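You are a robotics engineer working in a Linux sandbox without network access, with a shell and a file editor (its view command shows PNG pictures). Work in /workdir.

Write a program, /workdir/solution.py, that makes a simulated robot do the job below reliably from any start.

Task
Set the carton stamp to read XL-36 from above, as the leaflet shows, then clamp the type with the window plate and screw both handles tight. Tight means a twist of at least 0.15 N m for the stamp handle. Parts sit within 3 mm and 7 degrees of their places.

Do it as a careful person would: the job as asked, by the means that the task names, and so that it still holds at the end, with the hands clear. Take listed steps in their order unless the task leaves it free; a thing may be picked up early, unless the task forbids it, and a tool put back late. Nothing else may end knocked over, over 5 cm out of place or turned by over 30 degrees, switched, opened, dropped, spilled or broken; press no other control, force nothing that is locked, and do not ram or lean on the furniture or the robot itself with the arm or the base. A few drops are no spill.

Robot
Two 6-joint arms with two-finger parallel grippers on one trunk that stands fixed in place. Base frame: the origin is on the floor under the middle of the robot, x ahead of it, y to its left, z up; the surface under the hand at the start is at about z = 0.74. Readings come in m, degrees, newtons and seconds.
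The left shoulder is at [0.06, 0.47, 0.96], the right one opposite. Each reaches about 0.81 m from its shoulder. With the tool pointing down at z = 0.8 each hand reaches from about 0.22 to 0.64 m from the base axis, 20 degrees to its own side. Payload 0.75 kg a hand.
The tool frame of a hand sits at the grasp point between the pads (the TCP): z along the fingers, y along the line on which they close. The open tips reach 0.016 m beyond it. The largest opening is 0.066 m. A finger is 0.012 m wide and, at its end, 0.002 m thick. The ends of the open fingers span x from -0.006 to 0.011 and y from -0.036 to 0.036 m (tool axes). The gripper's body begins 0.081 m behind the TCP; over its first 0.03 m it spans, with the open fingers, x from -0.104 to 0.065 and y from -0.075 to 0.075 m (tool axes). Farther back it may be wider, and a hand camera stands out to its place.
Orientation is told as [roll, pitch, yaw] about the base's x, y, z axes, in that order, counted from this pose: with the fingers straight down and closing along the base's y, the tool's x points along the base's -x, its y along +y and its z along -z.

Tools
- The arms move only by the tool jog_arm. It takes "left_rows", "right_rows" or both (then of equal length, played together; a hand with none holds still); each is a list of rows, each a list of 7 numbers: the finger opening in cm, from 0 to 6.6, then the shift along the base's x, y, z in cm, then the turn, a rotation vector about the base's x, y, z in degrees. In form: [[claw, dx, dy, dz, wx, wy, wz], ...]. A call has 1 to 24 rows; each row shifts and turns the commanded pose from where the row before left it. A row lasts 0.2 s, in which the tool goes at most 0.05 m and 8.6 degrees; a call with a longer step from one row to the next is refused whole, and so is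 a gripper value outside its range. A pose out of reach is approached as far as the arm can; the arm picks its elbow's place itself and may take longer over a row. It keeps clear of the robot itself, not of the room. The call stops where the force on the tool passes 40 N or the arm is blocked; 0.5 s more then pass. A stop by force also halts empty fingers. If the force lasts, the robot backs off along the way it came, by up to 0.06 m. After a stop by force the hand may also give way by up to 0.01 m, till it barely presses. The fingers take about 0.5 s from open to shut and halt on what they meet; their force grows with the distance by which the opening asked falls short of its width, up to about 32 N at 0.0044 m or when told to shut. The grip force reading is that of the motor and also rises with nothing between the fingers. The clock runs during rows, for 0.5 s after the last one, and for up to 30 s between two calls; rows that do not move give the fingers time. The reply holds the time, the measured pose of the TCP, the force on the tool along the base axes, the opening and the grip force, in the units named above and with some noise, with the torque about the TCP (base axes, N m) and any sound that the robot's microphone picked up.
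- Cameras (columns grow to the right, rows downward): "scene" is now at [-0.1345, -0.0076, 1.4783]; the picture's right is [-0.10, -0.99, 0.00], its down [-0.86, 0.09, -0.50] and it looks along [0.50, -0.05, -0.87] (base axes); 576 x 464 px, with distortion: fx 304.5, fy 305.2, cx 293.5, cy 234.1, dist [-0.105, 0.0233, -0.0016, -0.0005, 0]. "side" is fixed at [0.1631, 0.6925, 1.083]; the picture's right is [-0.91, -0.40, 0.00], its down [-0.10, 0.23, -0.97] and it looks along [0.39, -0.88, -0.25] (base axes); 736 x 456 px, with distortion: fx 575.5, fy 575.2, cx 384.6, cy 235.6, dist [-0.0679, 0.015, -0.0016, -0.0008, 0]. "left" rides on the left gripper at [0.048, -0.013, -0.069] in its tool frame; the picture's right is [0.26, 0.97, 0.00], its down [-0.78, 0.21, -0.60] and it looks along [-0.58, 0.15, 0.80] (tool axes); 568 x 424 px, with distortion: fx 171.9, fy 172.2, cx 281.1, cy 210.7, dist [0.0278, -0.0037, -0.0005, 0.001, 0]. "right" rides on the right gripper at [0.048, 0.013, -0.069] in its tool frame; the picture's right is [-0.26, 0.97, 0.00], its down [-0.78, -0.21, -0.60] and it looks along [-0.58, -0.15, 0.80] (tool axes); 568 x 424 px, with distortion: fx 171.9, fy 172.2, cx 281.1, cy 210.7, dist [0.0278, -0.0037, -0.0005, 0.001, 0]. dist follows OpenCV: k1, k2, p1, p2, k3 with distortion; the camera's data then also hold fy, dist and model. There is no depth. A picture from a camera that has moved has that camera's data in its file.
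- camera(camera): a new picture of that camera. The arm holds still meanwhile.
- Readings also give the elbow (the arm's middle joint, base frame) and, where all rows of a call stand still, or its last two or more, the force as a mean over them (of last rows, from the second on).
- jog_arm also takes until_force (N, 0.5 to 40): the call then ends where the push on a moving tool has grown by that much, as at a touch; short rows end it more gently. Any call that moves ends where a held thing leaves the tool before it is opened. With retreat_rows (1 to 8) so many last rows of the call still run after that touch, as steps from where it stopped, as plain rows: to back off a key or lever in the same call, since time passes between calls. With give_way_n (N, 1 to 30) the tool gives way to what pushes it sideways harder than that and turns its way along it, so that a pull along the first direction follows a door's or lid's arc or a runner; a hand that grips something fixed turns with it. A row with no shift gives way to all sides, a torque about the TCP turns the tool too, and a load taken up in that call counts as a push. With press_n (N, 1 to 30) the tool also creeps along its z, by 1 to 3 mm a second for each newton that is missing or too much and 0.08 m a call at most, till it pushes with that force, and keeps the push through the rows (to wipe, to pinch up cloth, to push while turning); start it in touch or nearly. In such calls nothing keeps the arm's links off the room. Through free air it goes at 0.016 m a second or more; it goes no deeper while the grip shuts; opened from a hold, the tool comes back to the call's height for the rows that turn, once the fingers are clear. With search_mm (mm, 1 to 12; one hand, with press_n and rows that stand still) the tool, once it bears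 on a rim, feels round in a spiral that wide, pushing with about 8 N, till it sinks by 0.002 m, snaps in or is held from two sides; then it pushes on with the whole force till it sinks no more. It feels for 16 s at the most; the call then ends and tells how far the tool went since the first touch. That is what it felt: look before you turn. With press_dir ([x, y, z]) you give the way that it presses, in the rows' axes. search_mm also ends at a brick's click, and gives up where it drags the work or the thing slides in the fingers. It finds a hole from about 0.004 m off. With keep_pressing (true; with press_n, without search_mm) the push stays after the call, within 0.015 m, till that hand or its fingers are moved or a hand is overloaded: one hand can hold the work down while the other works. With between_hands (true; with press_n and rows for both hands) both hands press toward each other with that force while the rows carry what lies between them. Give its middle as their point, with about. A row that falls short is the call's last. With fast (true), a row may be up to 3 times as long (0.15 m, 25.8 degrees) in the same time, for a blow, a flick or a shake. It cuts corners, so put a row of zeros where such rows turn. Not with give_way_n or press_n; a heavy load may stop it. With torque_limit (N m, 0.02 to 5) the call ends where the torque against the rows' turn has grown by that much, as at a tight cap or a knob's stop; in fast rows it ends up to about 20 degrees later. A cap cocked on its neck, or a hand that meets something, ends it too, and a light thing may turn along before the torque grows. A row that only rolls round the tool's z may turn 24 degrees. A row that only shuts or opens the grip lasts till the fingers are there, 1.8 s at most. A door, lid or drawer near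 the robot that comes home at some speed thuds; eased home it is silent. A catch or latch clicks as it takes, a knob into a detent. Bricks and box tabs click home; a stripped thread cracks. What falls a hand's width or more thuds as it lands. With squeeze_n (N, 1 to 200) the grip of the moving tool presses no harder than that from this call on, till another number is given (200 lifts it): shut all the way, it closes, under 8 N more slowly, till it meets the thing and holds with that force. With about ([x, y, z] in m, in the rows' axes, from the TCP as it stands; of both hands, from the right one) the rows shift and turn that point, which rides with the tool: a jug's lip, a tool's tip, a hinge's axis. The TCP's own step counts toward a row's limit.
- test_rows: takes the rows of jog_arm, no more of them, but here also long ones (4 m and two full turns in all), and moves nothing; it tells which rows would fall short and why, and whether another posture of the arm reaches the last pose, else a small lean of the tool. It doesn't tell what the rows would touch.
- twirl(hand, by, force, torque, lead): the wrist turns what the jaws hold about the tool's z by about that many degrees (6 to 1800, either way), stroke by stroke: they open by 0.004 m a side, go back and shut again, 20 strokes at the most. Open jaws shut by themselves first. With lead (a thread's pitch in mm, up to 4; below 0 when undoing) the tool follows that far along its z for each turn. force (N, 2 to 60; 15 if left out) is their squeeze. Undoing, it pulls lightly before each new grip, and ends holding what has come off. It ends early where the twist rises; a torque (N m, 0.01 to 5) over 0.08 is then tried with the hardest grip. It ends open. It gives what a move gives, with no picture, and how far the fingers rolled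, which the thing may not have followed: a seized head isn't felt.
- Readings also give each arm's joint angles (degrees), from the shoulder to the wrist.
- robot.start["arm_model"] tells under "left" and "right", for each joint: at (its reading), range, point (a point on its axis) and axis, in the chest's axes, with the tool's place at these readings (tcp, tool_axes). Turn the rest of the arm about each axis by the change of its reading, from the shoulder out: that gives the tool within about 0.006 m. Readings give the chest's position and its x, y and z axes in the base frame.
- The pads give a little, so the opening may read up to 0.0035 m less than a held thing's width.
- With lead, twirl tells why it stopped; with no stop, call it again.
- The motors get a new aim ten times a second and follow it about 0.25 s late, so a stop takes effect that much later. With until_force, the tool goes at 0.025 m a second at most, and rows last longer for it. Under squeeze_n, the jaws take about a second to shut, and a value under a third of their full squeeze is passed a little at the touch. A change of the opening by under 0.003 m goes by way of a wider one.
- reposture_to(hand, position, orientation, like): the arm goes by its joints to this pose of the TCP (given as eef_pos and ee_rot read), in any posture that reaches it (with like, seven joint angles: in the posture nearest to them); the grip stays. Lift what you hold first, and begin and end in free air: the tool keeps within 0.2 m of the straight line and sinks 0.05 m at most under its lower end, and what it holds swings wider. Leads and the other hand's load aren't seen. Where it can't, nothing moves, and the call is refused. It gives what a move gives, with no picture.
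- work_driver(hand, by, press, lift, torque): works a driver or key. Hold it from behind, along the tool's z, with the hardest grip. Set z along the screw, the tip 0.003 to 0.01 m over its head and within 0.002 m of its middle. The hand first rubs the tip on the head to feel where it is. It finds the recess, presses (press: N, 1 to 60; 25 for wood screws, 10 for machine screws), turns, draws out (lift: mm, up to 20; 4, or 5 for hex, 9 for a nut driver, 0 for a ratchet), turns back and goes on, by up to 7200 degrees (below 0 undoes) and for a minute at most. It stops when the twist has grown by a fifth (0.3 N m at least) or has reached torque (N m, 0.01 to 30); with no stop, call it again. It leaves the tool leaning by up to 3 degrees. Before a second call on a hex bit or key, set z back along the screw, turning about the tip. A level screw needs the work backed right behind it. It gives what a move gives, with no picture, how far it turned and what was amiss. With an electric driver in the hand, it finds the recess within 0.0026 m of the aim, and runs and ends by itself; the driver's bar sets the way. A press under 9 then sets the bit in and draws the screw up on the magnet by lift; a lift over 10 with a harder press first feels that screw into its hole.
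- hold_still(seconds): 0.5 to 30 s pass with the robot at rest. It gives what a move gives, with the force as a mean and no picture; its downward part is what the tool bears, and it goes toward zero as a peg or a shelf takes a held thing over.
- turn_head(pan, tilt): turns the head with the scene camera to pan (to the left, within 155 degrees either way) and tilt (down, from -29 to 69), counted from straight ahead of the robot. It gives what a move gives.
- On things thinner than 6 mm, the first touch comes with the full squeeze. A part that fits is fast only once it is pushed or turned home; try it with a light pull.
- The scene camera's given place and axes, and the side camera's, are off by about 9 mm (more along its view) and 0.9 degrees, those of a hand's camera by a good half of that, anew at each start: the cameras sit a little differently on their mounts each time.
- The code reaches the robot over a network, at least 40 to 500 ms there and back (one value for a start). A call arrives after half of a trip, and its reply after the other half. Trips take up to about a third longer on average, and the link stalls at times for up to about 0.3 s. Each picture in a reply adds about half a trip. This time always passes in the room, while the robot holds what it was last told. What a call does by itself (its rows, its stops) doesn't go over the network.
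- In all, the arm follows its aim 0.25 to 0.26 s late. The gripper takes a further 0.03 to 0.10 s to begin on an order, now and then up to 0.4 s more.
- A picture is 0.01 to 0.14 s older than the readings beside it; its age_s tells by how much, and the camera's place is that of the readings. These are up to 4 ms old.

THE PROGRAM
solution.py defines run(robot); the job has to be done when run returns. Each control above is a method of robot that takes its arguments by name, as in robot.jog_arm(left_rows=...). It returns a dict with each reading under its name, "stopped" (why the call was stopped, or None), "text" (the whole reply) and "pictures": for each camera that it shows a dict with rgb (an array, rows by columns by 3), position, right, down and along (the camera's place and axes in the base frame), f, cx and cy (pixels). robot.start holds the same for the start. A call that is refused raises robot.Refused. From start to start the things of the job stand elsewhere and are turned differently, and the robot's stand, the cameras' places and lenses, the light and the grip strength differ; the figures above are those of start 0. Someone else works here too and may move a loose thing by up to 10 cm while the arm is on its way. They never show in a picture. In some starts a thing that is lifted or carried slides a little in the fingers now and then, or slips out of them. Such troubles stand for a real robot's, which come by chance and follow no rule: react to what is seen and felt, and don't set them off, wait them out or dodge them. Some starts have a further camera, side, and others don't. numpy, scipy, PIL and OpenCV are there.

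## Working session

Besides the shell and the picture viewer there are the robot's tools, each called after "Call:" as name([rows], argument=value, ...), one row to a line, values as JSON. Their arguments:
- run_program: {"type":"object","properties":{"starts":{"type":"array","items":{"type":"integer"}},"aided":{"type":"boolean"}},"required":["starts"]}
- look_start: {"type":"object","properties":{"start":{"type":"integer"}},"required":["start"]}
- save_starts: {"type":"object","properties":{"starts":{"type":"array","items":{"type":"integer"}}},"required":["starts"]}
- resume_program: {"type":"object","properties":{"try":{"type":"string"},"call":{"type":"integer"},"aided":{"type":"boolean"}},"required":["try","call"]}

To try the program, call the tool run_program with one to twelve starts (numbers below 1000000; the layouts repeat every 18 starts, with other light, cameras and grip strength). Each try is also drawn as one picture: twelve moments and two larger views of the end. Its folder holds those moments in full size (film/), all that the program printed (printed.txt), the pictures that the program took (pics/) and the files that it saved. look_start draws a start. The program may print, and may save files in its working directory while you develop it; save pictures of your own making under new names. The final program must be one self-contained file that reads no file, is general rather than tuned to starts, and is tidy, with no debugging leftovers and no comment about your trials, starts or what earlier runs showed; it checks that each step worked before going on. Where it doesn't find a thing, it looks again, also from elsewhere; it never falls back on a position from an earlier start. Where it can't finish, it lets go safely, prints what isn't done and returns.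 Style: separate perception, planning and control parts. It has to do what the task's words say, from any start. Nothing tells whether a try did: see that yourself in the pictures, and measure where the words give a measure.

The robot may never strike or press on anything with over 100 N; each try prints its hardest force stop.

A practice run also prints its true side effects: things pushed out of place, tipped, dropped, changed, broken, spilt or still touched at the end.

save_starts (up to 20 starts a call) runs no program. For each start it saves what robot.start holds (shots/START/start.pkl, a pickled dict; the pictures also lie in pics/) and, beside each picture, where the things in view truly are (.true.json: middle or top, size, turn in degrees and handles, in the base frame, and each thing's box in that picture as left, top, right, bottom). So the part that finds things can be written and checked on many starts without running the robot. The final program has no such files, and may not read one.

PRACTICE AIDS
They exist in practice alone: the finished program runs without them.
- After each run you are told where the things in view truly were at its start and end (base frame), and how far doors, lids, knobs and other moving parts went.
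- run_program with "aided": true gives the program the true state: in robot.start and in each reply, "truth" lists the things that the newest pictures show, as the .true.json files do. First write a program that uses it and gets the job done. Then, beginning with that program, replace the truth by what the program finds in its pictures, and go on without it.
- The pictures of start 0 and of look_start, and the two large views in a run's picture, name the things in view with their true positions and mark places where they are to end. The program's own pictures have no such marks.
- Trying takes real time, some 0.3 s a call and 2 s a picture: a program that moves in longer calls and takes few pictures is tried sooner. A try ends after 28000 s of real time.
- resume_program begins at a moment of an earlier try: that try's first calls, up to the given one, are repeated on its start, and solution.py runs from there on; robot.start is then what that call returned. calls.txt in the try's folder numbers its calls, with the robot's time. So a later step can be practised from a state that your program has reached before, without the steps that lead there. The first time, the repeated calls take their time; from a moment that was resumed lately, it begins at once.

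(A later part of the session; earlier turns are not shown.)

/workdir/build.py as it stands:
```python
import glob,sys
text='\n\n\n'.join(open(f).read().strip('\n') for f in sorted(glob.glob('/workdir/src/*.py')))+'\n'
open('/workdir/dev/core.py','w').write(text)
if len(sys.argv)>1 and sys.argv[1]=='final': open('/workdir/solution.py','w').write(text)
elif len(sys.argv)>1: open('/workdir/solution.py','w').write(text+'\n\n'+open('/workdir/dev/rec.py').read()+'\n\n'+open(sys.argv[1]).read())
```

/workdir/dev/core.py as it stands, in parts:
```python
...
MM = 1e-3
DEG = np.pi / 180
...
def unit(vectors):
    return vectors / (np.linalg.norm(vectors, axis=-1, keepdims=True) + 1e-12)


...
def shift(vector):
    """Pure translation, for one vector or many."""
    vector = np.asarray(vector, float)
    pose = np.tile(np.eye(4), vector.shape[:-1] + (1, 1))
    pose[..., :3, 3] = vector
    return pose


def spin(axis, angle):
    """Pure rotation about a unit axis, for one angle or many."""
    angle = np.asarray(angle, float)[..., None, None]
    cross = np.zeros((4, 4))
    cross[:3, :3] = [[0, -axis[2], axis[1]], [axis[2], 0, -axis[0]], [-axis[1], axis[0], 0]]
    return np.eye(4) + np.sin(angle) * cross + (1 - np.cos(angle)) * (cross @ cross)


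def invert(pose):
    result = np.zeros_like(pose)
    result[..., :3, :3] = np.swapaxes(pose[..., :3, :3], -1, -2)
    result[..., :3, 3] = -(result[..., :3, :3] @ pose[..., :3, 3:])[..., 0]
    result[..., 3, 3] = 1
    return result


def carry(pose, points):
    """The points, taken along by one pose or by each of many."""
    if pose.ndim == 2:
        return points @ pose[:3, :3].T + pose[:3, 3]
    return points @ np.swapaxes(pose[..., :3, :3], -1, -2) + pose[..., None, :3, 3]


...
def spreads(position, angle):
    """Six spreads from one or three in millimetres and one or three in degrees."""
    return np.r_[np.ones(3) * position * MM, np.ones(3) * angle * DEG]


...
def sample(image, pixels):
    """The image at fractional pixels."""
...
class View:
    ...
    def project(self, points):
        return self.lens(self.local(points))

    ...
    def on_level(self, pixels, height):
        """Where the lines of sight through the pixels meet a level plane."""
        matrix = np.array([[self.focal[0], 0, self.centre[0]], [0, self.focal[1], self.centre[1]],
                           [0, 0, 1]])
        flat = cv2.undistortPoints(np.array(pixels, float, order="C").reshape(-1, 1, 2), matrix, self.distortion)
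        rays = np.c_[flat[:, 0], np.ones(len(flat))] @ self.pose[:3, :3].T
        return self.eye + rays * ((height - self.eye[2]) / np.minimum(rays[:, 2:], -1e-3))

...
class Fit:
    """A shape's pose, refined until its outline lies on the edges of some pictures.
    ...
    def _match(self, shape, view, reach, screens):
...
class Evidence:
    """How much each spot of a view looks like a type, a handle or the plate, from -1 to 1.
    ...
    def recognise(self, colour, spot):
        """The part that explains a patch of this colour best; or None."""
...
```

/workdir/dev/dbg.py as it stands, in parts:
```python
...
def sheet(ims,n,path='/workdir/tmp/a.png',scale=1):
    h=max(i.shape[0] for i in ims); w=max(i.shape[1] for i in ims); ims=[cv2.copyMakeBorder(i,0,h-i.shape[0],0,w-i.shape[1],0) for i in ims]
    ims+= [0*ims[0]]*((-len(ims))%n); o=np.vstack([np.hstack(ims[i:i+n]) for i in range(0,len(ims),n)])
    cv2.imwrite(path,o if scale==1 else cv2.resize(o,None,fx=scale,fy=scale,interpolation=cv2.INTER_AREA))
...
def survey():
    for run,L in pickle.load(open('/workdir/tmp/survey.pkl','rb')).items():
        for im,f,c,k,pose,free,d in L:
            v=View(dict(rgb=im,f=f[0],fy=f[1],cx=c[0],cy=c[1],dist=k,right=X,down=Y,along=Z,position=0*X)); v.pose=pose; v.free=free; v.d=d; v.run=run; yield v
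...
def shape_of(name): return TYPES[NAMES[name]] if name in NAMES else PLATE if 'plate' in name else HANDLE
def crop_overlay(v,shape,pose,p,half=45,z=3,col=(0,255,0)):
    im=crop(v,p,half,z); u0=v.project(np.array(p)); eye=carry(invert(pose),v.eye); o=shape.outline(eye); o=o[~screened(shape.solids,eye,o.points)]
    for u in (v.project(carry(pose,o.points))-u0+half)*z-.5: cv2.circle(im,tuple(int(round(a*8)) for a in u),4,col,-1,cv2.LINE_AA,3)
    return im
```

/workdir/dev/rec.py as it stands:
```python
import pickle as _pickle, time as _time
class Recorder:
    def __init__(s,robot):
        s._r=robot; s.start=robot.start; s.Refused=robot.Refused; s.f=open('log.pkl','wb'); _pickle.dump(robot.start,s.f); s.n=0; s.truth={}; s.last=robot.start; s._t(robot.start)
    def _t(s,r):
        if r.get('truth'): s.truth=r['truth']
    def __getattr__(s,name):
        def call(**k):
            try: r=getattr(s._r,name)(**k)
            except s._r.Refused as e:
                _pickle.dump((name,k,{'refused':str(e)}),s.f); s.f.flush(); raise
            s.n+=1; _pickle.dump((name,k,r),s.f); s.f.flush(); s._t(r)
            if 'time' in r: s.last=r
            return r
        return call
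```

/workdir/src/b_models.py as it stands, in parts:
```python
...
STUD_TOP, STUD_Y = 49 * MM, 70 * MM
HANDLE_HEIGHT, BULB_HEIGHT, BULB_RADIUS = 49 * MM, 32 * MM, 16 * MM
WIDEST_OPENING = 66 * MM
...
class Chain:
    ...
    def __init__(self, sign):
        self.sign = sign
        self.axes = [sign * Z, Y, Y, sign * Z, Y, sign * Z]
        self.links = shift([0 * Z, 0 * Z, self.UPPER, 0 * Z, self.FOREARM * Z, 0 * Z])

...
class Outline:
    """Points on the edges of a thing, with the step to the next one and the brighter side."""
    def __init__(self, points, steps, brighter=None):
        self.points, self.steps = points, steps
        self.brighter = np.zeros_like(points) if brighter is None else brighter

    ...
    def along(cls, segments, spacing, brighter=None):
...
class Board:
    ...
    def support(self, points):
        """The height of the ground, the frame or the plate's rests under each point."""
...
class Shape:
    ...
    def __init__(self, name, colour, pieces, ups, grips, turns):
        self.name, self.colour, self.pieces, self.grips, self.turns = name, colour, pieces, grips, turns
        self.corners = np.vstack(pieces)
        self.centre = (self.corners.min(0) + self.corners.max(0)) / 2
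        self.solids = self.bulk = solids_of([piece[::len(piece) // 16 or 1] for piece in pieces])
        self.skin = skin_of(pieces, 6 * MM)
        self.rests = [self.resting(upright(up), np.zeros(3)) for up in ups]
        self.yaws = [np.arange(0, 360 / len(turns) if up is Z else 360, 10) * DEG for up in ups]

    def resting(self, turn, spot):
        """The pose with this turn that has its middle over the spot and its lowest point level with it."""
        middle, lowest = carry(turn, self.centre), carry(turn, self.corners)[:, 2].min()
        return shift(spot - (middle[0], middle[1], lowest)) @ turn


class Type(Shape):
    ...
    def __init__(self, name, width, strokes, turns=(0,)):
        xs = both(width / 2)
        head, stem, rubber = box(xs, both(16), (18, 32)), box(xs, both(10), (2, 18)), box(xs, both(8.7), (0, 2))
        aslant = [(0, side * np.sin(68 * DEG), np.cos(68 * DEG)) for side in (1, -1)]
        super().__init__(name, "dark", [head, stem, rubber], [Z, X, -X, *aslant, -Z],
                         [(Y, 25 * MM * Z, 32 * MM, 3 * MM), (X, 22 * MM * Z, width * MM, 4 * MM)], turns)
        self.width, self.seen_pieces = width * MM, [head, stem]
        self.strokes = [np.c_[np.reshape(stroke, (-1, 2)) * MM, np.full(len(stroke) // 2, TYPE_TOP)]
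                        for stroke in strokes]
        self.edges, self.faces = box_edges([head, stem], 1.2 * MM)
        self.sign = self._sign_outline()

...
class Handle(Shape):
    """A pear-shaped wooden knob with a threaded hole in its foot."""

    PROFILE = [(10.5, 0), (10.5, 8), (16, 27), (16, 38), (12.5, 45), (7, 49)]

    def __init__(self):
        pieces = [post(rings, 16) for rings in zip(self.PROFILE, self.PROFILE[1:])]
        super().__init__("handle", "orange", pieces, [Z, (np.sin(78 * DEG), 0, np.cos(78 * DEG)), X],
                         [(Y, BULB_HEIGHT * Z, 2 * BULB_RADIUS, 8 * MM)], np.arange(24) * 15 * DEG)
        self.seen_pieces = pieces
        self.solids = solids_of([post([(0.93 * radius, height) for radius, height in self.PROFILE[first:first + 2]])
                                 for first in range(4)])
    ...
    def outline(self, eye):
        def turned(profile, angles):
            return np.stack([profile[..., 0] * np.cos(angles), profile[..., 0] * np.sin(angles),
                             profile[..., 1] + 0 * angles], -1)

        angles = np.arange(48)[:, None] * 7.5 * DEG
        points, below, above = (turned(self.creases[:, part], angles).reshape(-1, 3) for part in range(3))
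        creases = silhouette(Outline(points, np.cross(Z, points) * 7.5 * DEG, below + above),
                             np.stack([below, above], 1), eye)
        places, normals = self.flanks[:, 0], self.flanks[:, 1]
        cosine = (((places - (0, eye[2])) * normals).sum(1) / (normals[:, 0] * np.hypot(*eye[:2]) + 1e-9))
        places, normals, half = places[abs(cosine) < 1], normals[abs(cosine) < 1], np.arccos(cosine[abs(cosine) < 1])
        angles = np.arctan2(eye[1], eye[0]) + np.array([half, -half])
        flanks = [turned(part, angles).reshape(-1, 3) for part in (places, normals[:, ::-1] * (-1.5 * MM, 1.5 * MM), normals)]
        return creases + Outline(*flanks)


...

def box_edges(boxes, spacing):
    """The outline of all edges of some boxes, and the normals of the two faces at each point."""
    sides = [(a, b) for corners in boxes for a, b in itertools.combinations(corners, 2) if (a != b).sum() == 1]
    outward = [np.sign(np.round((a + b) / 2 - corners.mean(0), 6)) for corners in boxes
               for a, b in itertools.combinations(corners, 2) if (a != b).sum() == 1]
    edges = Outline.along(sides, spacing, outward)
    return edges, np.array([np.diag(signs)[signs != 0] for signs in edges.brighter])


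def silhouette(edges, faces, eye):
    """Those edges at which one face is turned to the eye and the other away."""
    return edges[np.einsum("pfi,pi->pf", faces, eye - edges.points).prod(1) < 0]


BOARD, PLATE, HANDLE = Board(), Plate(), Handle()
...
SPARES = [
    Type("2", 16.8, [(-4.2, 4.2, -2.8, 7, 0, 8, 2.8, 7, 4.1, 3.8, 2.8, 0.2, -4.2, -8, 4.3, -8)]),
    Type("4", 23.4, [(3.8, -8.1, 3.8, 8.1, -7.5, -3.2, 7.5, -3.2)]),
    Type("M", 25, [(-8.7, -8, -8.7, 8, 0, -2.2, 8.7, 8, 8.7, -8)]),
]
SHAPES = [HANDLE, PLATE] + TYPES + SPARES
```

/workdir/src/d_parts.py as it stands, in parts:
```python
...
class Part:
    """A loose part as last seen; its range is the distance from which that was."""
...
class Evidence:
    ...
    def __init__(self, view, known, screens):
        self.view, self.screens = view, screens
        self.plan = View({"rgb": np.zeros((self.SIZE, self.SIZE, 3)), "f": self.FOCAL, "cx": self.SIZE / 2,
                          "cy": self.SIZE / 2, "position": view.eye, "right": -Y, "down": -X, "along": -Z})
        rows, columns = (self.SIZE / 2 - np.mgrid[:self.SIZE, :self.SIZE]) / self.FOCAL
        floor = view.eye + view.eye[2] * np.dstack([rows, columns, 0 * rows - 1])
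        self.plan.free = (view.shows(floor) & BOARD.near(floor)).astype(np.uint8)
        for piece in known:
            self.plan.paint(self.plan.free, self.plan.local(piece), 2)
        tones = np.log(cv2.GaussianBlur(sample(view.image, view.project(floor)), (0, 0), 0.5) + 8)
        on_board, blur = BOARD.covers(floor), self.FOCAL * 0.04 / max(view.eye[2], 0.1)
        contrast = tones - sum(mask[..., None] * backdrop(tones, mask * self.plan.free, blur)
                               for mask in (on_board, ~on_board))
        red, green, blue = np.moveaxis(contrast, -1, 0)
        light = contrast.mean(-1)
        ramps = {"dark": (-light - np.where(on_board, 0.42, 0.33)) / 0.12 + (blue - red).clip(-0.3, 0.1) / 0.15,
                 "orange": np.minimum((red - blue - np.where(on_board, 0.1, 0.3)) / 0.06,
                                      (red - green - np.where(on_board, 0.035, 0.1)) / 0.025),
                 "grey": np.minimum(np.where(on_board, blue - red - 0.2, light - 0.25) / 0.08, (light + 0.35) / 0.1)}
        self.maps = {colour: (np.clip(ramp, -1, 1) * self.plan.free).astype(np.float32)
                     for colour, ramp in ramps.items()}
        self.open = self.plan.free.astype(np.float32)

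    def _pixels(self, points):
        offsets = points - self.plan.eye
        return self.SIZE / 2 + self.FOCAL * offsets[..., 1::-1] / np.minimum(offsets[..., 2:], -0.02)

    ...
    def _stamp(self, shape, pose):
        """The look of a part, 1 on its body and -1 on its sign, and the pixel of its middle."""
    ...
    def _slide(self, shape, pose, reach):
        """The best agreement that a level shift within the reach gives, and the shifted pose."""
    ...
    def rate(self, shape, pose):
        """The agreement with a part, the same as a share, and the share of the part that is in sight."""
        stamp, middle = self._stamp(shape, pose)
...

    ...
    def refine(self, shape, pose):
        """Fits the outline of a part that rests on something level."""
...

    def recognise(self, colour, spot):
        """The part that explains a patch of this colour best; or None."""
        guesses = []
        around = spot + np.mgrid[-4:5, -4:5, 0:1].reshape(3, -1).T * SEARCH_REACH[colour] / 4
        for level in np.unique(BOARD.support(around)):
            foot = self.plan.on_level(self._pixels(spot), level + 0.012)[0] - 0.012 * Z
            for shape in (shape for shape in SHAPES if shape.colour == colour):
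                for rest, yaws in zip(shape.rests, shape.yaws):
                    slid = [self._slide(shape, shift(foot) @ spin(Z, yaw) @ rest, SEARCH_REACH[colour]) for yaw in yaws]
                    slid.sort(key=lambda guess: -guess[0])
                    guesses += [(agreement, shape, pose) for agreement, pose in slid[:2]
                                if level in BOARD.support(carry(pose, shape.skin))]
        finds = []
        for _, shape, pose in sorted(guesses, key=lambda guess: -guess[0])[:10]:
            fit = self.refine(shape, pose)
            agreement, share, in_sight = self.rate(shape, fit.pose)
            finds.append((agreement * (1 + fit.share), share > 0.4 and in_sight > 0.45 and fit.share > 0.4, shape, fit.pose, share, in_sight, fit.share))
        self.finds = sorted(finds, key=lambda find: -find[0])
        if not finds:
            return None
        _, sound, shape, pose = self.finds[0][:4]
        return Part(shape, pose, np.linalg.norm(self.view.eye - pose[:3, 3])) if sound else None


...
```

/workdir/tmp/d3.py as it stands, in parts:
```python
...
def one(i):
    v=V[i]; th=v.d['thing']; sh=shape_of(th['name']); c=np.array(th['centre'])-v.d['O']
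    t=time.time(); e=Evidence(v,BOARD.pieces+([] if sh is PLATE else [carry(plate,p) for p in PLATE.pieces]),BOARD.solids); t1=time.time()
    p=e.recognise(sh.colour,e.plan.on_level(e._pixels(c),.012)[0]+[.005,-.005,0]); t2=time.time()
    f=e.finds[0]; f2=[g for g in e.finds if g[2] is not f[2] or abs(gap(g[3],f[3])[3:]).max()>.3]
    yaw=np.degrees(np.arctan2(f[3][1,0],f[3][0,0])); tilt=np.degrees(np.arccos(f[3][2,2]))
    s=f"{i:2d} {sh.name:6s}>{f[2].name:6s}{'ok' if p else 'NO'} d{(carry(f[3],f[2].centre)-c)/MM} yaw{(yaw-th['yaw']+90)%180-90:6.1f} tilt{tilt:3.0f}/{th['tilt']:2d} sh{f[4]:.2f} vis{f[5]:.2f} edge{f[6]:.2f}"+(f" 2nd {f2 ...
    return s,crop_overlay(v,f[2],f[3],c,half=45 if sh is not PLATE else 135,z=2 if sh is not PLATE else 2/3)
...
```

View /workdir/tmp/a.png

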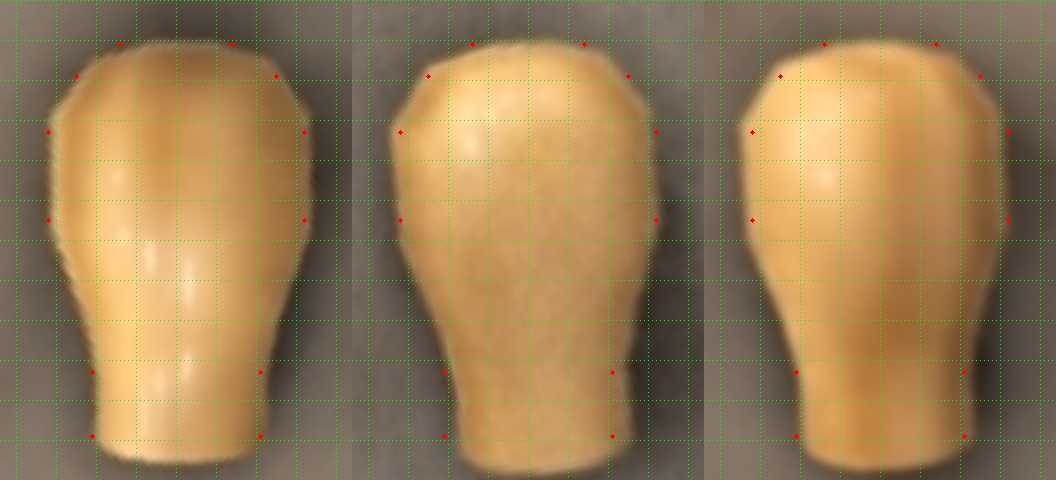

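```bash
cd /workdir && python - <<'EOF'
s=open('src/b_models.py').read()
a=s.index('def box_edges'); b=s.index('def silhouette')
s=s[:a]+'''def prism_edges(xs, profile, spacing):
    """The edges of a prism along x, and the normals of the two faces at each of their points.

    Its profile is a counterclockwise list of (y, z); all measures are in millimetres.
    """
    ends = [np.array([(x, y, z) for y, z in profile]) * MM for x in xs]
    normals = unit(np.cross(np.roll(ends[0], -1, 0) - ends[0], X))
    sides = list(zip(*ends)) + [side for end in ends for side in zip(end, np.roll(end, -1, 0))]
    faces = list(zip(normals, np.roll(normals, 1, 0))) + [(normal, cap) for cap in (-X, X) for normal in normals]
    parts = [Outline.along([side], spacing, [sum(pair)]) for side, pair in zip(sides, faces)]
    return sum(parts[1:], parts[0]), np.repeat(faces, [len(part.points) for part in parts], 0)


'''+s[b:]
s=s.replace('''        self.edges, self.faces = box_edges([head, stem], 1.2 * MM)
''','''        half = [(10, 2), (10, 18), (16, 18), (16, 32)]
        self.edges, self.faces = prism_edges(xs, half + [(-y, z) for y, z in half[::-1]], 1.2 * MM)
''')
s=s.replace('''silhouette(Outline(points, np.cross(Z, points) * 7.5 * DEG, below + above),
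                             np.stack([below, above], 1), eye)''','''silhouette(Outline(points, np.cross(Z, points) * 7.5 * DEG), np.stack([below, above], 1), eye)''')
s=s.replace('''(-1.5 * MM, 1.5 * MM), normals)]''','''(-1.5 * MM, 1.5 * MM))]''')
open('src/b_models.py','w').write(s)
EOF
cat > tmp/d5.py <<'EOF'
import sys; sys.path.insert(0,'dev')
from dbg import *
V=[v for v in survey() if 'thing' in v.d and 'handle' in v.d['thing']['name']]; D=[]
for v in V:
    c=np.array(v.d['thing']['centre'])-v.d['O']
    e=Evidence(v,BOARD.pieces,BOARD.solids); e.recognise('orange',c); P=e.finds[0][3]
    if v.d['thing']['tilt']:
        a=P[:3,2].copy(); P=HANDLE.resting(spin(Z,np.arctan2(a[1],a[0])+np.pi)@HANDLE.rests[1],np.r_[c[:2],-.011])
    D.append((v,P,v.d['thing']['tilt']))
def make(p):
    h=Handle.__new__(Handle); h.PROFILE=[(p[0],0),(p[1],p[2]),(16,p[3]),(16,p[4]),(p[5],p[6]),(p[7],49)]
    old=core.skin_of; core.skin_of=lambda *a:np.zeros((1,3)); Handle.__init__(h); core.skin_of=old; return h
def cost(p,show=False):
    h=make(p); c=0
    for v,P,t in D:
        if not t and not show: continue
        f=Fit(h,P,[v],spreads((4,4,.3),(.3,.3,8)),(3,2,1.5),(),carry(P,h.centre)); m=f._match(h,v,2,())
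        miss=((v.project(carry(f.pose,m[1]))-m[2])*m[3]).sum(1); c+=np.average(np.minimum(miss**2,1),weights=m[5])
        if show: print(t,'%.2f %.2f'%(f.share,np.median(abs(miss))),(carry(f.pose,h.centre)-np.array(v.d['thing']['centre'])+v.d['O'])/MM)
    return c
p=np.array([10.5,10.5,8,27,38,12.5,45,7.]); b=cost(p); print(b)
for step in (1,1,.5,.5,.25):
    for i in range(8):
        for s in (1,-1):
            q=p.copy(); q[i]+=s*step*(.5 if i<2 else 1); c=cost(q)
            if c<b: b,p=c,q; break
    print(p,b)
cost(p,True)
EOF
python build.py; python tmp/d5.py
```

```text
0.4675295054228954
[10.5 10.5  9.  26.  39.  13.5 45.   7. ] 0.23529272757273667
[10.5 10.5  9.  26.  39.  13.5 45.   7. ] 0.23529272757273667
[10.5 10.5  9.5 26.  39.5 13.5 45.   6.5] 0.21307409554011592
[10.5  10.75 10.   26.5  39.5  13.   45.5   6.  ] 0.16396815765985057
[10.5  10.88 10.   26.5  39.5  13.   45.5   6.  ] 0.16226989729124786
0 1.00 0.22 [ 0.43 -0.28  0.8 ]
0 0.85 0.33 [ 0.27 -0.08  0.61]
0 0.96 0.16 [ 0.15 -0.31  0.6 ]
78 1.00 0.15 [-0.64 -0.03  0.42]
0 0.94 0.18 [0.05 0.04 0.64]
78 0.99 0.11 [-0.16 -0.42  0.46]
0 0.98 0.23 [ 0.34 -0.19  0.6 ]
0 1.00 0.24 [-0.04 -0.07  0.62]
0 0.75 0.14 [-0.1  -0.13  0.56]
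78 1.00 0.13 [-0.2   0.28  0.39]
0 0.86 0.28 [-0.19 -0.06  0.48]
0 1.00 0.25 [0.18 0.06 0.54]
```

```bash
cd /workdir && python - <<'EOF'
s=open('src/b_models.py').read()
s=s.replace("[(10.5, 0), (10.5, 8), (16, 27), (16, 38), (12.5, 45), (7, 49)]","[(10.5, 0), (10.8, 10), (16, 26.5), (16, 39.5), (13, 45.5), (6, 49)]")
s=s.replace("HANDLE_HEIGHT, BULB_HEIGHT, BULB_RADIUS = 49 * MM, 32 * MM, 16 * MM","HANDLE_HEIGHT, BULB_HEIGHT, BULB_RADIUS = 49 * MM, 33 * MM, 16 * MM")
s=s.replace("360 / len(turns) if up is Z else 360, 10)","360 / len(turns) if up is Z else 360, 12)")
open('src/b_models.py','w').write(s)
s=open('src/d_parts.py').read()
a=s.index('    def recognise(')
s=s[:a]+'''    def recognise(self, shapes, spot):
        """The part that explains a patch best, of these shapes of one colour; or None."""
        guesses, reach = [], 80 * MM if PLATE in shapes else 16 * MM
        for level in np.unique(BOARD.support(spot + np.mgrid[-4:5, -4:5, 0:1].reshape(3, -1).T * reach / 4)):
            foot = self.plan.on_level(self._pixels(spot), level + 0.012)[0] - 0.012 * Z
            for shape in shapes:
                for rest, yaws in zip(shape.rests[:1 if shape in SPARES else None], shape.yaws):
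                    agreement, pose = max((self._slide(shape, shift(foot) @ spin(Z, yaw) @ rest, reach)
                                           for yaw in yaws), key=lambda guess: guess[0])
                    if level in BOARD.support(carry(pose, shape.skin)):
                        guesses.append((agreement, shape, pose))
        finds, most = [], max([guess[0] for guess in guesses], default=0)
        for agreement, shape, pose in guesses:
            if agreement > 0.4 * most > 0:
                fit = self.refine(shape, pose)
                agreement, share, in_sight = self.rate(shape, fit.pose)
                finds.append((agreement * fit.share ** 2, share > 0.4 and in_sight > 0.3 and fit.share > 0.5, shape, fit.pose, share, in_sight, fit.share))
        self.finds = sorted(finds, key=lambda find: -find[0])
        if not finds:
            return None
        _, sound, shape, pose = self.finds[0][:4]
        return Part(shape, pose, np.linalg.norm(self.view.eye - pose[:3, 3])) if sound else None
'''
s=s.replace('''"dark": (-light - np.where(on_board, 0.42, 0.33)) / 0.12 + (blue - red).clip(-0.3, 0.1) / 0.15,''','''"dark": np.minimum((-light - 0.3) / 0.12, np.where(on_board, (blue - red - 0.12) / 0.1, 1)),''')
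open('src/d_parts.py','w').write(s)
s=open('tmp/d3.py').read()
s=s.replace("e.recognise(sh.colour,","e.recognise([q for q in SHAPES if q.colour==sh.colour],").replace("Pool(8)","Pool(2)")
open('tmp/d3.py','w').write(s)
EOF
python build.py && OMP_NUM_THREADS=1 python tmp/d3.py
```

```text
 0 X     >X     ok d[-0.21  0.04 -0.37] yaw   0.1 tilt  0/ 0 sh0.87 vis1.00 edge1.00 2nd 2 0.10 t0.1+0.5
 1 L     >L     ok d[ 0.19  0.29 -0.15] yaw   0.0 tilt  0/ 0 sh0.73 vis1.00 edge1.00 2nd 2 0.22 t0.1+0.5
 2 3     >3     ok d[-2.48 -0.54 -0.19] yaw  -1.1 tilt  0/ 0 sh0.84 vis0.36 edge0.76 2nd L 0.67 t0.1+1.4
 3 6     >6     ok d[-2.51 -1.15 -0.15] yaw  -0.2 tilt  0/ 0 sh0.91 vis1.00 edge0.88 2nd 3 0.23 t0.1+0.6
 4 -     >-     ok d[-0.28 -0.22 -0.02] yaw  -0.4 tilt  0/ 0 sh0.84 vis1.00 edge0.99 2nd L 0.10 t0.1+0.6
 5 plate >plate ok d[ 0.26 -0.15  0.39] yaw  89.9 tilt  0/ 0 sh0.89 vis0.67 edge0.91 t0.1+0.1
 6 handle>handleok d[ 0.4  -0.35  0.53] yaw  83.9 tilt  0/ 0 sh0.81 vis1.00 edge1.00 2nd handle 0.10 t0.1+0.1
 7 handle>handleok d[ 0.26 -0.08  0.57] yaw  74.1 tilt  0/ 0 sh0.73 vis1.00 edge0.88 2nd handle 0.20 t0.1+0.1
 8 L     >L     ok d[-0.11 -0.1  -0.05] yaw  -0.2 tilt  0/ 0 sh0.91 vis1.00 edge0.83 2nd 6 0.21 t0.1+0.6
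 9 3     >3     ok d[-0.29  0.14 -0.23] yaw  -0.0 tilt  0/ 0 sh0.83 vis1.00 edge0.90 2nd L 0.52 t0.1+0.8
10 6     >6     ok d[-0.04 -0.02 -0.17] yaw  -0.1 tilt  0/ 0 sh0.90 vis0.60 edge0.99 2nd 3 0.17 t0.1+0.9
11 X     >X     ok d[-0.4  -0.19 -0.41] yaw   0.2 tilt  0/ 0 sh0.91 vis0.83 edge0.94 2nd 4 0.08 t0.1+0.5
12 -     >-     ok d[-0.24 -0.22 -0.14] yaw   0.1 tilt  0/ 0 sh0.94 vis0.74 edge0.99 2nd - 0.29 t0.1+1.3
13 plate >plate ok d[ 0.27 -0.22  0.45] yaw  89.9 tilt  0/ 0 sh0.91 vis0.67 edge0.91 t0.1+0.1
14 handle>handleok d[ 0.15 -0.31  0.52] yaw  68.1 tilt  0/ 0 sh0.45 vis1.00 edge0.96 2nd handle 0.02 t0.1+0.1
15 handle>handleok d[-0.64 -0.02  0.42] yaw -53.7 tilt 78/78 sh0.73 vis1.00 edge1.00 2nd handle 0.22 t0.1+0.1
16 6     >6     ok d[ 0.08  0.16 -0.08] yaw   0.2 tilt  0/ 0 sh0.95 vis1.00 edge0.96 2nd 3 0.27 t0.1+0.6
17 X     >X     ok d[ 0.2  -0.44 -0.17] yaw  -0.0 tilt  0/ 0 sh0.89 vis1.00 edge0.92 2nd M 0.16 t0.1+0.6
18 L     >L     ok d[-0.09 -0.34 -0.24] yaw  -0.1 tilt  0/ 0 sh0.91 vis0.79 edge0.98 2nd 3 0.17 t0.1+1.3
19 -     >-     ok d[-0.   -0.21 -0.13] yaw  -0.3 tilt  0/ 0 sh0.93 vis1.00 edge0.94 2nd - 0.27 t0.1+0.7
20 3     >3     ok d[ 0.35 -0.11 -0.12] yaw   1.4 tilt  0/ 0 sh0.60 vis0.73 edge0.87 2nd L 0.61 t0.1+0.7
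21 plate >plate ok d[ 0.25 -0.3   0.5 ] yaw  90.0 tilt  0/ 0 sh0.91 vis0.60 edge0.93 t0.1+0.1
22 handle>handleok d[0.04 0.05 0.58] yaw  17.3 tilt  0/ 0 sh0.68 vis0.86 edge0.94 2nd handle 0.10 t0.1+0.1
23 handle>handleok d[-0.16 -0.42  0.47] yaw  78.7 tilt 78/78 sh0.87 vis1.00 edge0.99 2nd handle 0.13 t0.1+0.1
24 L     >L     ok d[ 0.2  -0.49 -0.13] yaw   0.6 tilt  0/ 0 sh0.93 vis0.93 edge0.85 2nd 3 0.24 t0.1+1.2
25 3     >3     ok d[-0.08  0.24 -0.15] yaw  -0.4 tilt  0/ 0 sh0.75 vis0.51 edge0.84 2nd 2 0.44 t0.1+0.6
26 6     >6     ok d[-0.04  0.17 -0.26] yaw   0.4 tilt  0/ 0 sh0.76 vis1.00 edge0.86 2nd 3 0.25 t0.1+0.5
27 X     >X     ok d[-0.2  -0.36 -0.31] yaw  -0.2 tilt  0/ 0 sh0.89 vis1.00 edge0.89 2nd 4 0.14 t0.1+0.5
28 -     >L     NO d[-0.95 -0.42  3.  ] yaw -22.0 tilt 90/90 sh0.99 vis1.00 edge0.47 2nd L 1.00 t0.1+0.6
29 plate >plate ok d[ 0.17 -0.32  0.49] yaw  89.9 tilt  0/ 0 sh0.92 vis0.70 edge0.91 t0.1+0.1
30 handle>handleok d[ 0.33 -0.14  0.65] yaw  52.9 tilt  0/ 0 sh0.68 vis0.79 edge0.96 2nd handle 0.10 t0.1+0.1
31 handle>handleok d[-0.07 -0.06  0.7 ] yaw -20.1 tilt  0/ 0 sh0.78 vis0.79 edge1.00 2nd handle 0.09 t0.1+0.1
32 3     >3     ok d[-1.05 -0.16 -0.14] yaw  -0.3 tilt  0/ 0 sh0.95 vis1.00 edge0.99 2nd 6 0.27 t0.1+0.5
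33 6     >6     ok d[-0.32  0.31 -0.17] yaw   0.0 tilt  0/ 0 sh0.89 vis0.84 edge0.79 2nd 3 0.26 t0.1+1.0
34 X     >X     ok d[ 0.14 -0.31 -0.16] yaw   0.3 tilt  0/ 0 sh0.86 vis1.00 edge1.00 2nd 4 0.10 t0.1+0.4
35 L     >L     ok d[-0.06 -0.52 -0.04] yaw  -0.5 tilt  0/ 0 sh0.87 vis0.99 edge0.69 2nd L 0.20 t0.1+0.6
36 -     >X     NO d[ 0.74 -2.68  5.  ] yaw  68.5 tilt 90/90 sh0.99 vis1.00 edge0.48 2nd X 0.97 t0.1+0.6
37 plate >plate ok d[ 0.23 -0.34  0.62] yaw  89.9 tilt  0/ 0 sh0.94 vis0.64 edge0.97 t0.1+0.1
38 handle>handleok d[-0.11 -0.12  0.54] yaw  31.2 tilt  0/ 0 sh0.70 vis1.00 edge0.77 2nd handle 0.06 t0.1+0.1
39 handle>handleok d[-0.21  0.28  0.4 ] yaw -86.4 tilt 78/78 sh0.77 vis1.00 edge1.00 2nd handle 0.09 t0.1+0.1
40 L     >L     NO d[-1.47 -1.59  0.  ] yaw -67.6 tilt 90/90 sh0.99 vis1.00 edge0.39 2nd L 1.00 t0.1+0.6
41 3     >3     ok d[ 0.33  0.2  -0.19] yaw  -0.7 tilt  0/ 0 sh0.76 vis0.93 edge0.86 2nd L 0.47 t0.1+0.7
42 6     >6     ok d[ 0.04 -0.02 -0.08] yaw   0.2 tilt  0/ 0 sh0.91 vis0.99 edge0.97 2nd 3 0.19 t0.1+0.5
43 X     >X     ok d[-0.12 -0.52  0.47] yaw   0.1 tilt 68/68 sh0.97 vis1.00 edge0.71 2nd X 0.98 t0.1+0.6
44 -     >-     ok d[ 0.07 -0.19 -0.09] yaw   0.9 tilt  0/ 0 sh0.83 vis0.91 edge1.00 2nd - 0.20 t0.1+0.6
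45 plate >plate ok d[ 0.14 -0.28  0.62] yaw  90.0 tilt  0/ 0 sh0.92 vis0.66 edge0.91 t0.1+0.1
46 handle>handleok d[-0.36  0.11  0.5 ] yaw  53.0 tilt  0/ 0 sh0.58 vis1.00 edge0.84 2nd handle 0.08 t0.1+0.1
47 handle>handleok d[0.17 0.07 0.52] yaw -53.0 tilt  0/ 0 sh0.75 vis1.00 edge1.00 2nd handle 0.13 t0.1+0.0
```

```bash
cd /workdir && cat > tmp/d6.py <<'EOF'
import sys; sys.path.insert(0,'dev')
from dbg import *
V=[v for v in survey() if 'thing' in v.d]; ims=[[],[]]
for i in map(int,sys.argv[1:]):
    v=V[i]; th=v.d['thing']; sh=shape_of(th['name']); c=np.array(th['centre'])-v.d['O']
    e=Evidence(v,BOARD.pieces,BOARD.solids); e.recognise([q for q in SHAPES if q.colour==sh.colour],e.plan.on_level(e._pixels(c),.012)[0])
    f=e.finds[0]; print(i,[(g[2].name,int(g[0]),round(g[6],2)) for g in e.finds[:8]])
    ims[0].append(crop_overlay(v,f[2],f[3],c,half=40,z=3))
    m=cv2.getRectSubPix(e.maps[sh.colour],(80,80),tuple(e._pixels(c))); ims[1].append(cv2.cvtColor(cv2.resize(((m+1)*127).astype(np.uint8),None,fx=3,fy=3),cv2.COLOR_GRAY2BGR))
sheet(ims[0]+ims[1],len(ims[0]))
EOF
python tmp/d6.py 28 36 40 8 20
```

```text
28 [('3', 237, np.float64(0.52)), ('3', 237, np.float64(0.52)), ('X', 118, np.float64(0.36)), ('X', 118, np.float64(0.36)), ('6', 61, np.float64(0.26)), ('6', 57, np.float64(0.25)), ('-', 47, np.float64(0.24)), ('-', 47, np.float64(0.24))]
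36 [('X', 192, np.float64(0.45)), ('X', 179, np.float64(0.43)), ('3', 136, np.float64(0.38)), ('3', 129, np.float64(0.38)), ('6', 112, np.float64(0.35)), ('6', 101, np.float64(0.33)), ('L', 99, np.float64(0.33)), ('L', 92, np.float64(0.32))]
40 [('L', 127, np.float64(0.38)), ('L', 127, np.float64(0.38)), ('6', 125, np.float64(0.37)), ('3', 117, np.float64(0.36)), ('3', 117, np.float64(0.36)), ('6', 112, np.float64(0.35)), ('6', 91, np.float64(0.35)), ('6', 90, np.float64(0.35))]
8 [('L', 473, np.float64(0.83)), ('6', 102, np.float64(0.45)), ('3', 95, np.float64(0.42)), ('2', 85, np.float64(0.44)), ('X', 54, np.float64(0.37)), ('M', 42, np.float64(0.29)), ('4', 22, np.float64(0.22)), ('L', 22, np.float64(0.18))]
20 [('3', 382, np.float64(0.88)), ('L', 213, np.float64(0.69)), ('2', 123, np.float64(0.56)), ('L', 87, np.float64(0.45)), ('-', 76, np.float64(0.42)), ('-', 76, np.float64(0.42)), ('4', 31, np.float64(0.26)), ('-', 25, np.float64(0.27))]
```

View /workdir/tmp/a.png

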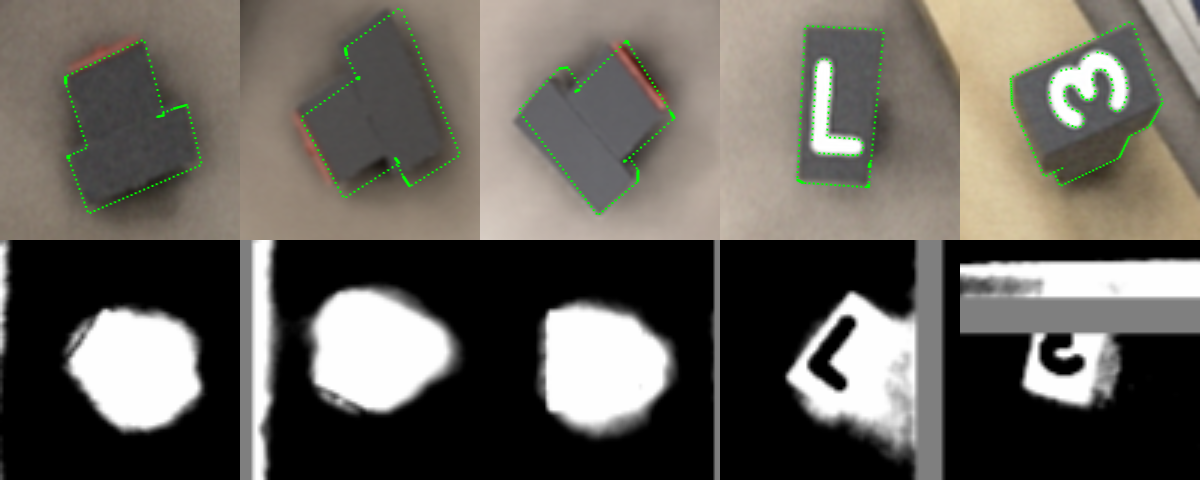

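```bash
cd /workdir && cat > tmp/d7.py <<'EOF'
import sys; sys.path.insert(0,'dev')
from dbg import *
V=[v for v in survey() if 'thing' in v.d]
for i,v in enumerate(V):
    th=v.d['thing']; sh=shape_of(th['name'])
    if sh.colour!='dark': continue
    c=np.array(th['centre'])-v.d['O']
    e=Evidence(v,BOARD.pieces,BOARD.solids); e.recognise([sh],e.plan.on_level(e._pixels(c),.012)[0]); P=e.finds[0][3]
    st,mid=e._stamp(sh,P); st=np.pad(st,20)
    g=lambda im: cv2.getRectSubPix(im.astype(np.float32),st.shape[::-1],tuple(mid))
    L,H,B,ok=g(e.dbg[0]),g(e.dbg[1]),g(e.dbg[2])>.5,g(e.open)>.99
    ins=(cv2.erode(st,np.ones((3,3)))>.9)&ok; out=(cv2.dilate(abs(st),np.ones((7,7)))<.01)&ok&(L<-.3)
    q=lambda a:np.percentile(a,[5,50,95]) if len(a)>20 else '-'
    for b in (0,1):
        if (ins&(B==b)).sum()>150: print(i,'board' if b else 'table','in L',q(L[ins&(B==b)]),'H',q(H[ins&(B==b)]),' shadow L',q(L[out&(B==b)]),'H',q(H[out&(B==b)]))
EOF
sed -i 's/        self.open = self.plan.free.astype(np.float32)/&\n        self.dbg = light, blue - red, on_board/; s/(0, 0), 0.5) + 8)/(0, 0), 0.7) + 3)/' src/d_parts.py; python build.py; python tmp/d7.py | sort -k2,2 -s
```

```text
0 board in L [-0.96 -0.84 -0.76] H [0.37 0.48 0.49]  shadow L [-0.7  -0.41 -0.31] H [-0.06 -0.03  0.01]
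1 board in L [-1.   -0.93 -0.79] H [0.17 0.46 0.48]  shadow L [-0.69 -0.4  -0.31] H [-0.08 -0.04  0.02]
4 board in L [-1.02 -0.92 -0.57] H [0.25 0.48 0.5 ]  shadow L [-0.58 -0.38 -0.3 ] H [-0.09 -0.03  0.03]
11 board in L [-1.03 -0.97 -0.93] H [0.37 0.46 0.48]  shadow L [-0.39 -0.33 -0.3 ] H [-0.05 -0.03  0.01]
12 board in L [-0.99 -0.96 -0.93] H [0.42 0.48 0.48]  shadow L [-0.37 -0.33 -0.3 ] H [-0.01 -0.    0.01]
18 board in L [-1.03 -1.   -0.95] H [0.38 0.46 0.48]  shadow L [-0.42 -0.35 -0.31] H [-0.05 -0.03 -0.  ]
19 board in L [-0.99 -0.92 -0.85] H [0.38 0.48 0.5 ]  shadow L [-0.96 -0.55 -0.32] H [-0.1  -0.07 -0.03]
20 board in L [-1.21 -0.86 -0.77] H [0.06 0.33 0.46]  shadow L [-0.81 -0.45 -0.31] H [-0.05 -0.02  0.  ]
25 board in L [-0.93 -0.87 -0.73] H [0.23 0.46 0.48]  shadow L [-0.43 -0.35 -0.31] H [-0.1  -0.04 -0.01]
26 board in L [-1.04 -0.88 -0.73] H [0.13 0.45 0.47]  shadow L [-0.63 -0.36 -0.31] H [-0.07 -0.05 -0.02]
27 board in L [-0.98 -0.92 -0.84] H [0.36 0.49 0.51]  shadow L [-0.41 -0.33 -0.3 ] H [-0.08 -0.05 -0.02]
33 board in L [-1.13 -1.07 -0.97] H [0.34 0.47 0.49]  shadow L [-0.41 -0.33 -0.3 ] H [-0.09 -0.04 -0.02]
34 board in L [-0.81 -0.79 -0.74] H [0.37 0.44 0.47]  shadow L [-0.79 -0.44 -0.31] H [-0.09 -0.05  0.13]
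41 board in L [-1.14 -0.95 -0.83] H [0.16 0.37 0.47]  shadow L [-0.75 -0.39 -0.31] H [-0.07 -0.01  0.03]
42 board in L [-0.92 -0.88 -0.81] H [0.41 0.49 0.51]  shadow L [-0.68 -0.45 -0.32] H [-0.08 -0.02  0.01]
44 board in L [-1.   -0.97 -0.91] H [0.38 0.47 0.48]  shadow L [-0.44 -0.36 -0.31] H [-0.11 -0.08 -0.05]
2 table in L [-0.82 -0.8  -0.71] H [0.12 0.19 0.21]  shadow L [-0.81 -0.4  -0.31] H [-0.03  0.    0.01]
3 table in L [-0.84 -0.78 -0.73] H [0.15 0.19 0.21]  shadow L [-0.49 -0.38 -0.31] H [-0.01  0.    0.01]
8 table in L [-0.8  -0.76 -0.72] H [0.18 0.22 0.24]  shadow L [-0.57 -0.41 -0.32] H [-0.    0.01  0.03]
9 table in L [-1.29 -0.67 -0.52] H [-0.01  0.14  0.17]  shadow L [-0.63 -0.37 -0.31] H [-0.1  -0.07 -0.04]
10 table in L [-0.87 -0.81 -0.72] H [0.14 0.2  0.22]  shadow L [-0.98 -0.41 -0.31] H [-0.1  -0.05  0.  ]
16 table in L [-0.84 -0.8  -0.73] H [0.15 0.2  0.22]  shadow L [-0.5  -0.38 -0.32] H [-0.03 -0.01  0.01]
17 table in L [-0.75 -0.71 -0.65] H [0.2  0.22 0.24]  shadow L [-0.45 -0.34 -0.3 ] H [-0.03 -0.01  0.01]
24 table in L [-0.79 -0.77 -0.74] H [0.17 0.21 0.22]  shadow L [-0.67 -0.35 -0.3 ] H [-0.04 -0.    0.02]
28 table in L [-1.09 -0.75 -0.67] H [-0.03  0.22  0.25]  shadow L [-0.72 -0.43 -0.32] H [-0.33  0.    0.14]
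32 table in L [-0.89 -0.84 -0.81] H [0.16 0.2  0.22]  shadow L [-0.42 -0.33 -0.3 ] H [-0.02 -0.01 -0.  ]
35 table in L [-0.72 -0.68 -0.58] H [0.16 0.21 0.22]  shadow L [-0.62 -0.41 -0.31] H [-0.05 -0.03 -0.  ]
36 table in L [-1.06 -0.8  -0.72] H [-0.01  0.22  0.23]  shadow L [-0.65 -0.44 -0.31] H [-0.15  0.01  0.16]
40 table in L [-0.88 -0.72 -0.67] H [-0.13  0.22  0.23]  shadow L [-0.58 -0.37 -0.3 ] H [-0.02 -0.01  0.02]
43 table in L [-1.06 -0.82 -0.77] H [0.09 0.2  0.22]  shadow L [-0.58 -0.37 -0.31] H [-0.05 -0.04 -0.01]
```

```bash
cd /workdir && python - <<'EOF'
import cv2,numpy as np,glob
ims=[cv2.resize(cv2.imread(f'shots/{s}/pics/000_scene.png')[20:260,100:460],None,fx=.6,fy=.6,interpolation=cv2.INTER_AREA) for s in list(range(18))+[100,101,102,103,104,105,106,107,5000,5001,5002,5003]]
cv2.imwrite('tmp/a.png',np.vstack([np.hstack(ims[i:i+6]) for i in range(0,30,6)]))
s=open('src/d_parts.py').read()
s=s.replace('''np.minimum((-light - 0.3) / 0.12, np.where(on_board, (blue - red - 0.12) / 0.1, 1)),''','''np.minimum((-light - 0.3) / 0.15, (blue - red - np.where(on_board, 0.11, 0.08)) / 0.06
                                    + (-light - 0.8).clip(0) / 0.12),''')
open('src/d_parts.py','w').write(s)
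EOF
python build.py && OMP_NUM_THREADS=1 python tmp/d3.py | grep -v "plate" | awk '{print}' | cut -c1-125 | grep -E "NO|/90|/68|/78|2nd [^ ]* (0\.[4-9]|1\.)"; python - <<'EOF'
import cv2,numpy as np,glob
ims=[cv2.resize(cv2.imread(f'/workdir/shots/{s}/pics/000_scene.png')[20:260,100:460],None,fx=.6,fy=.6,interpolation=cv2.INTER_AREA) for s in list(range(18))+[100,101,102,103,104,105,106,107,5000,5001,5002,5003]]
cv2.imwrite('/workdir/tmp/a.png',np.vstack([np.hstack(ims[i:i+6]) for i in range(0,30,6)]))
EOF
```

```text
 2 3     >3     ok d[-2.48 -0.51 -0.23] yaw  -0.8 tilt  0/ 0 sh0.64 vis0.36 edge0.80 2nd L 0.65 t0.1+1.5
 9 3     >3     ok d[-0.29  0.14 -0.23] yaw  -0.0 tilt  0/ 0 sh0.70 vis1.00 edge0.90 2nd L 0.50 t0.1+0.8
15 handle>handleok d[-0.64 -0.02  0.42] yaw -53.7 tilt 78/78 sh0.76 vis1.00 edge1.00 2nd handle 0.22 t0.1+0.1
20 3     >3     ok d[ 0.35 -0.16 -0.15] yaw   0.8 tilt  0/ 0 sh0.68 vis0.73 edge0.91 2nd L 0.53 t0.1+0.7
23 handle>handleok d[-0.16 -0.42  0.47] yaw  78.7 tilt 78/78 sh0.89 vis1.00 edge0.99 2nd handle 0.13 t0.1+0.1
25 3     >3     ok d[-0.08  0.24 -0.15] yaw  -0.4 tilt  0/ 0 sh0.76 vis0.51 edge0.84 2nd 2 0.44 t0.1+0.7
28 -     >L     NO d[-0.95 -0.42  3.  ] yaw -22.0 tilt 90/90 sh0.82 vis1.00 edge0.47 2nd L 1.00 t0.1+0.6
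36 -     >X     NO d[ 1.46 -1.28  5.01] yaw -82.7 tilt 90/90 sh0.71 vis1.00 edge0.47 2nd X 1.00 t0.1+0.6
39 handle>handleok d[-0.21  0.28  0.4 ] yaw -86.4 tilt 78/78 sh0.78 vis1.00 edge1.00 2nd handle 0.14 t0.1+0.1
40 L     >-     ok d[-0.76  0.69 -2.68] yaw -82.8 tilt 90/90 sh0.88 vis1.00 edge0.55 2nd - 1.00 t0.1+0.6
41 3     >3     ok d[ 0.34  0.17 -0.17] yaw  -0.8 tilt  0/ 0 sh0.84 vis0.93 edge0.87 2nd L 0.47 t0.1+0.7
43 X     >X     ok d[-0.12 -0.52  0.47] yaw   0.1 tilt 68/68 sh0.66 vis1.00 edge0.71 2nd X 0.98 t0.1+0.6
```

View /workdir/tmp/a.png

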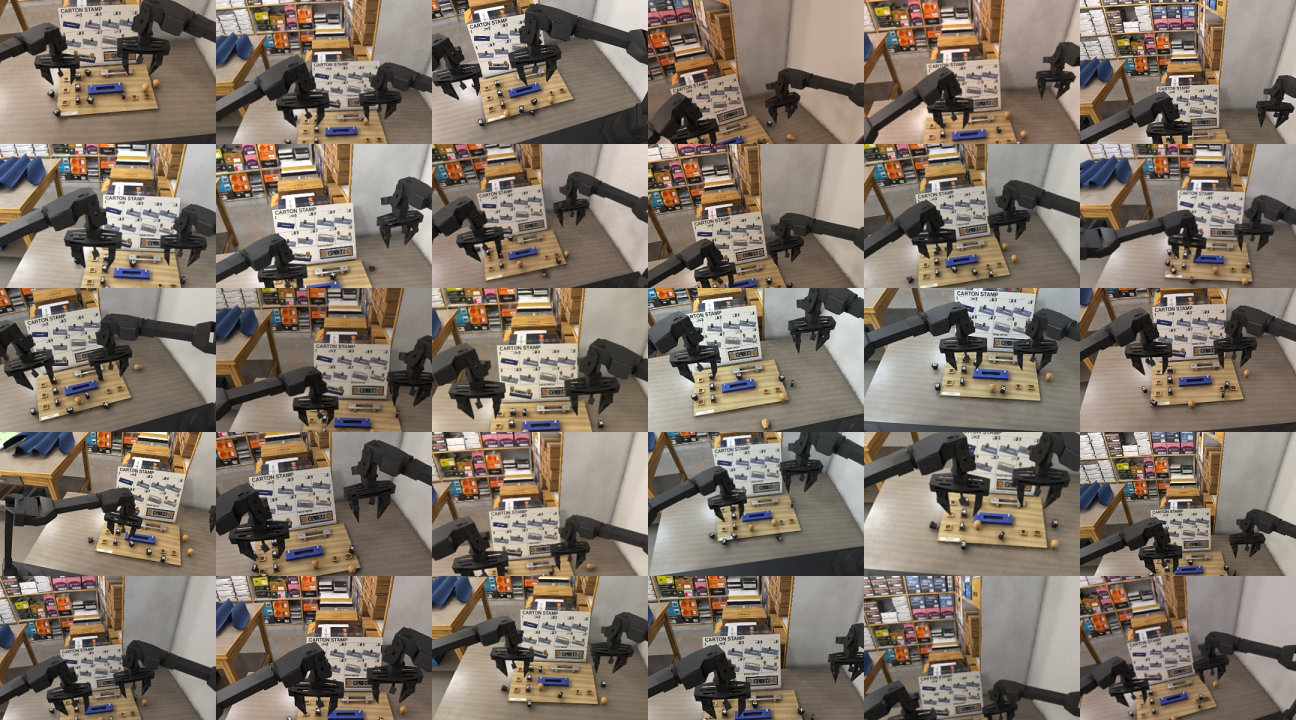

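```bash
cd /workdir && cat > tmp/d8.py <<'EOF'
import sys; sys.path.insert(0,'dev')
from dbg import *
V=[v for v in survey() if 'thing' in v.d]; ims=[]
for i in (28,36,40):
    v=V[i]; th=v.d['thing']; sh=shape_of(th['name']); c=np.array(th['centre'])-v.d['O']
    e=Evidence(v,BOARD.pieces,BOARD.solids); e.recognise([sh],e.plan.on_level(e._pixels(c),.012)[0]); P=e.finds[0][3]
    print((carry(P,sh.centre)-c)/MM,e.finds[0][6],carry(invert(P),v.eye)/MM)
    k=np.mgrid[38:-6:-.125,-22:22:.125]*MM; s=np.sign(P[2,0])
    g=carry(P,np.dstack([0*k[0]+s*sh.width/2,k[1],k[0]]))
    im=(255*(sample(v.image,v.project(g))[...,::-1]/255)**.6).astype(np.uint8).copy()
    for q in range(24,352,40): im[q,::4]=(0,255,0)
    for q in range(16,352,40): im[::4,q]=(0,255,0)
    for y,z in [(10, 2), (10, 18), (16, 18), (16, 32)]:
        for s in (1,-1): cv2.circle(im,(int(176+s*8*y),int(8*(38-z))),2,(0,0,255),-1)
    ims.append(im)
sheet(ims,3)
EOF
python tmp/d8.py
```

```text
[-0.12 -0.63  0.37] 0.42520797783973857 [-164.05  -15.3    14.41]
[ 0.92 -0.43  0.33] 0.4467929096160705 [161.4   -3.86  15.57]
[-0.38 -0.47 -0.04] 0.468459102509415 [-161.25   -2.63   -0.15]
```

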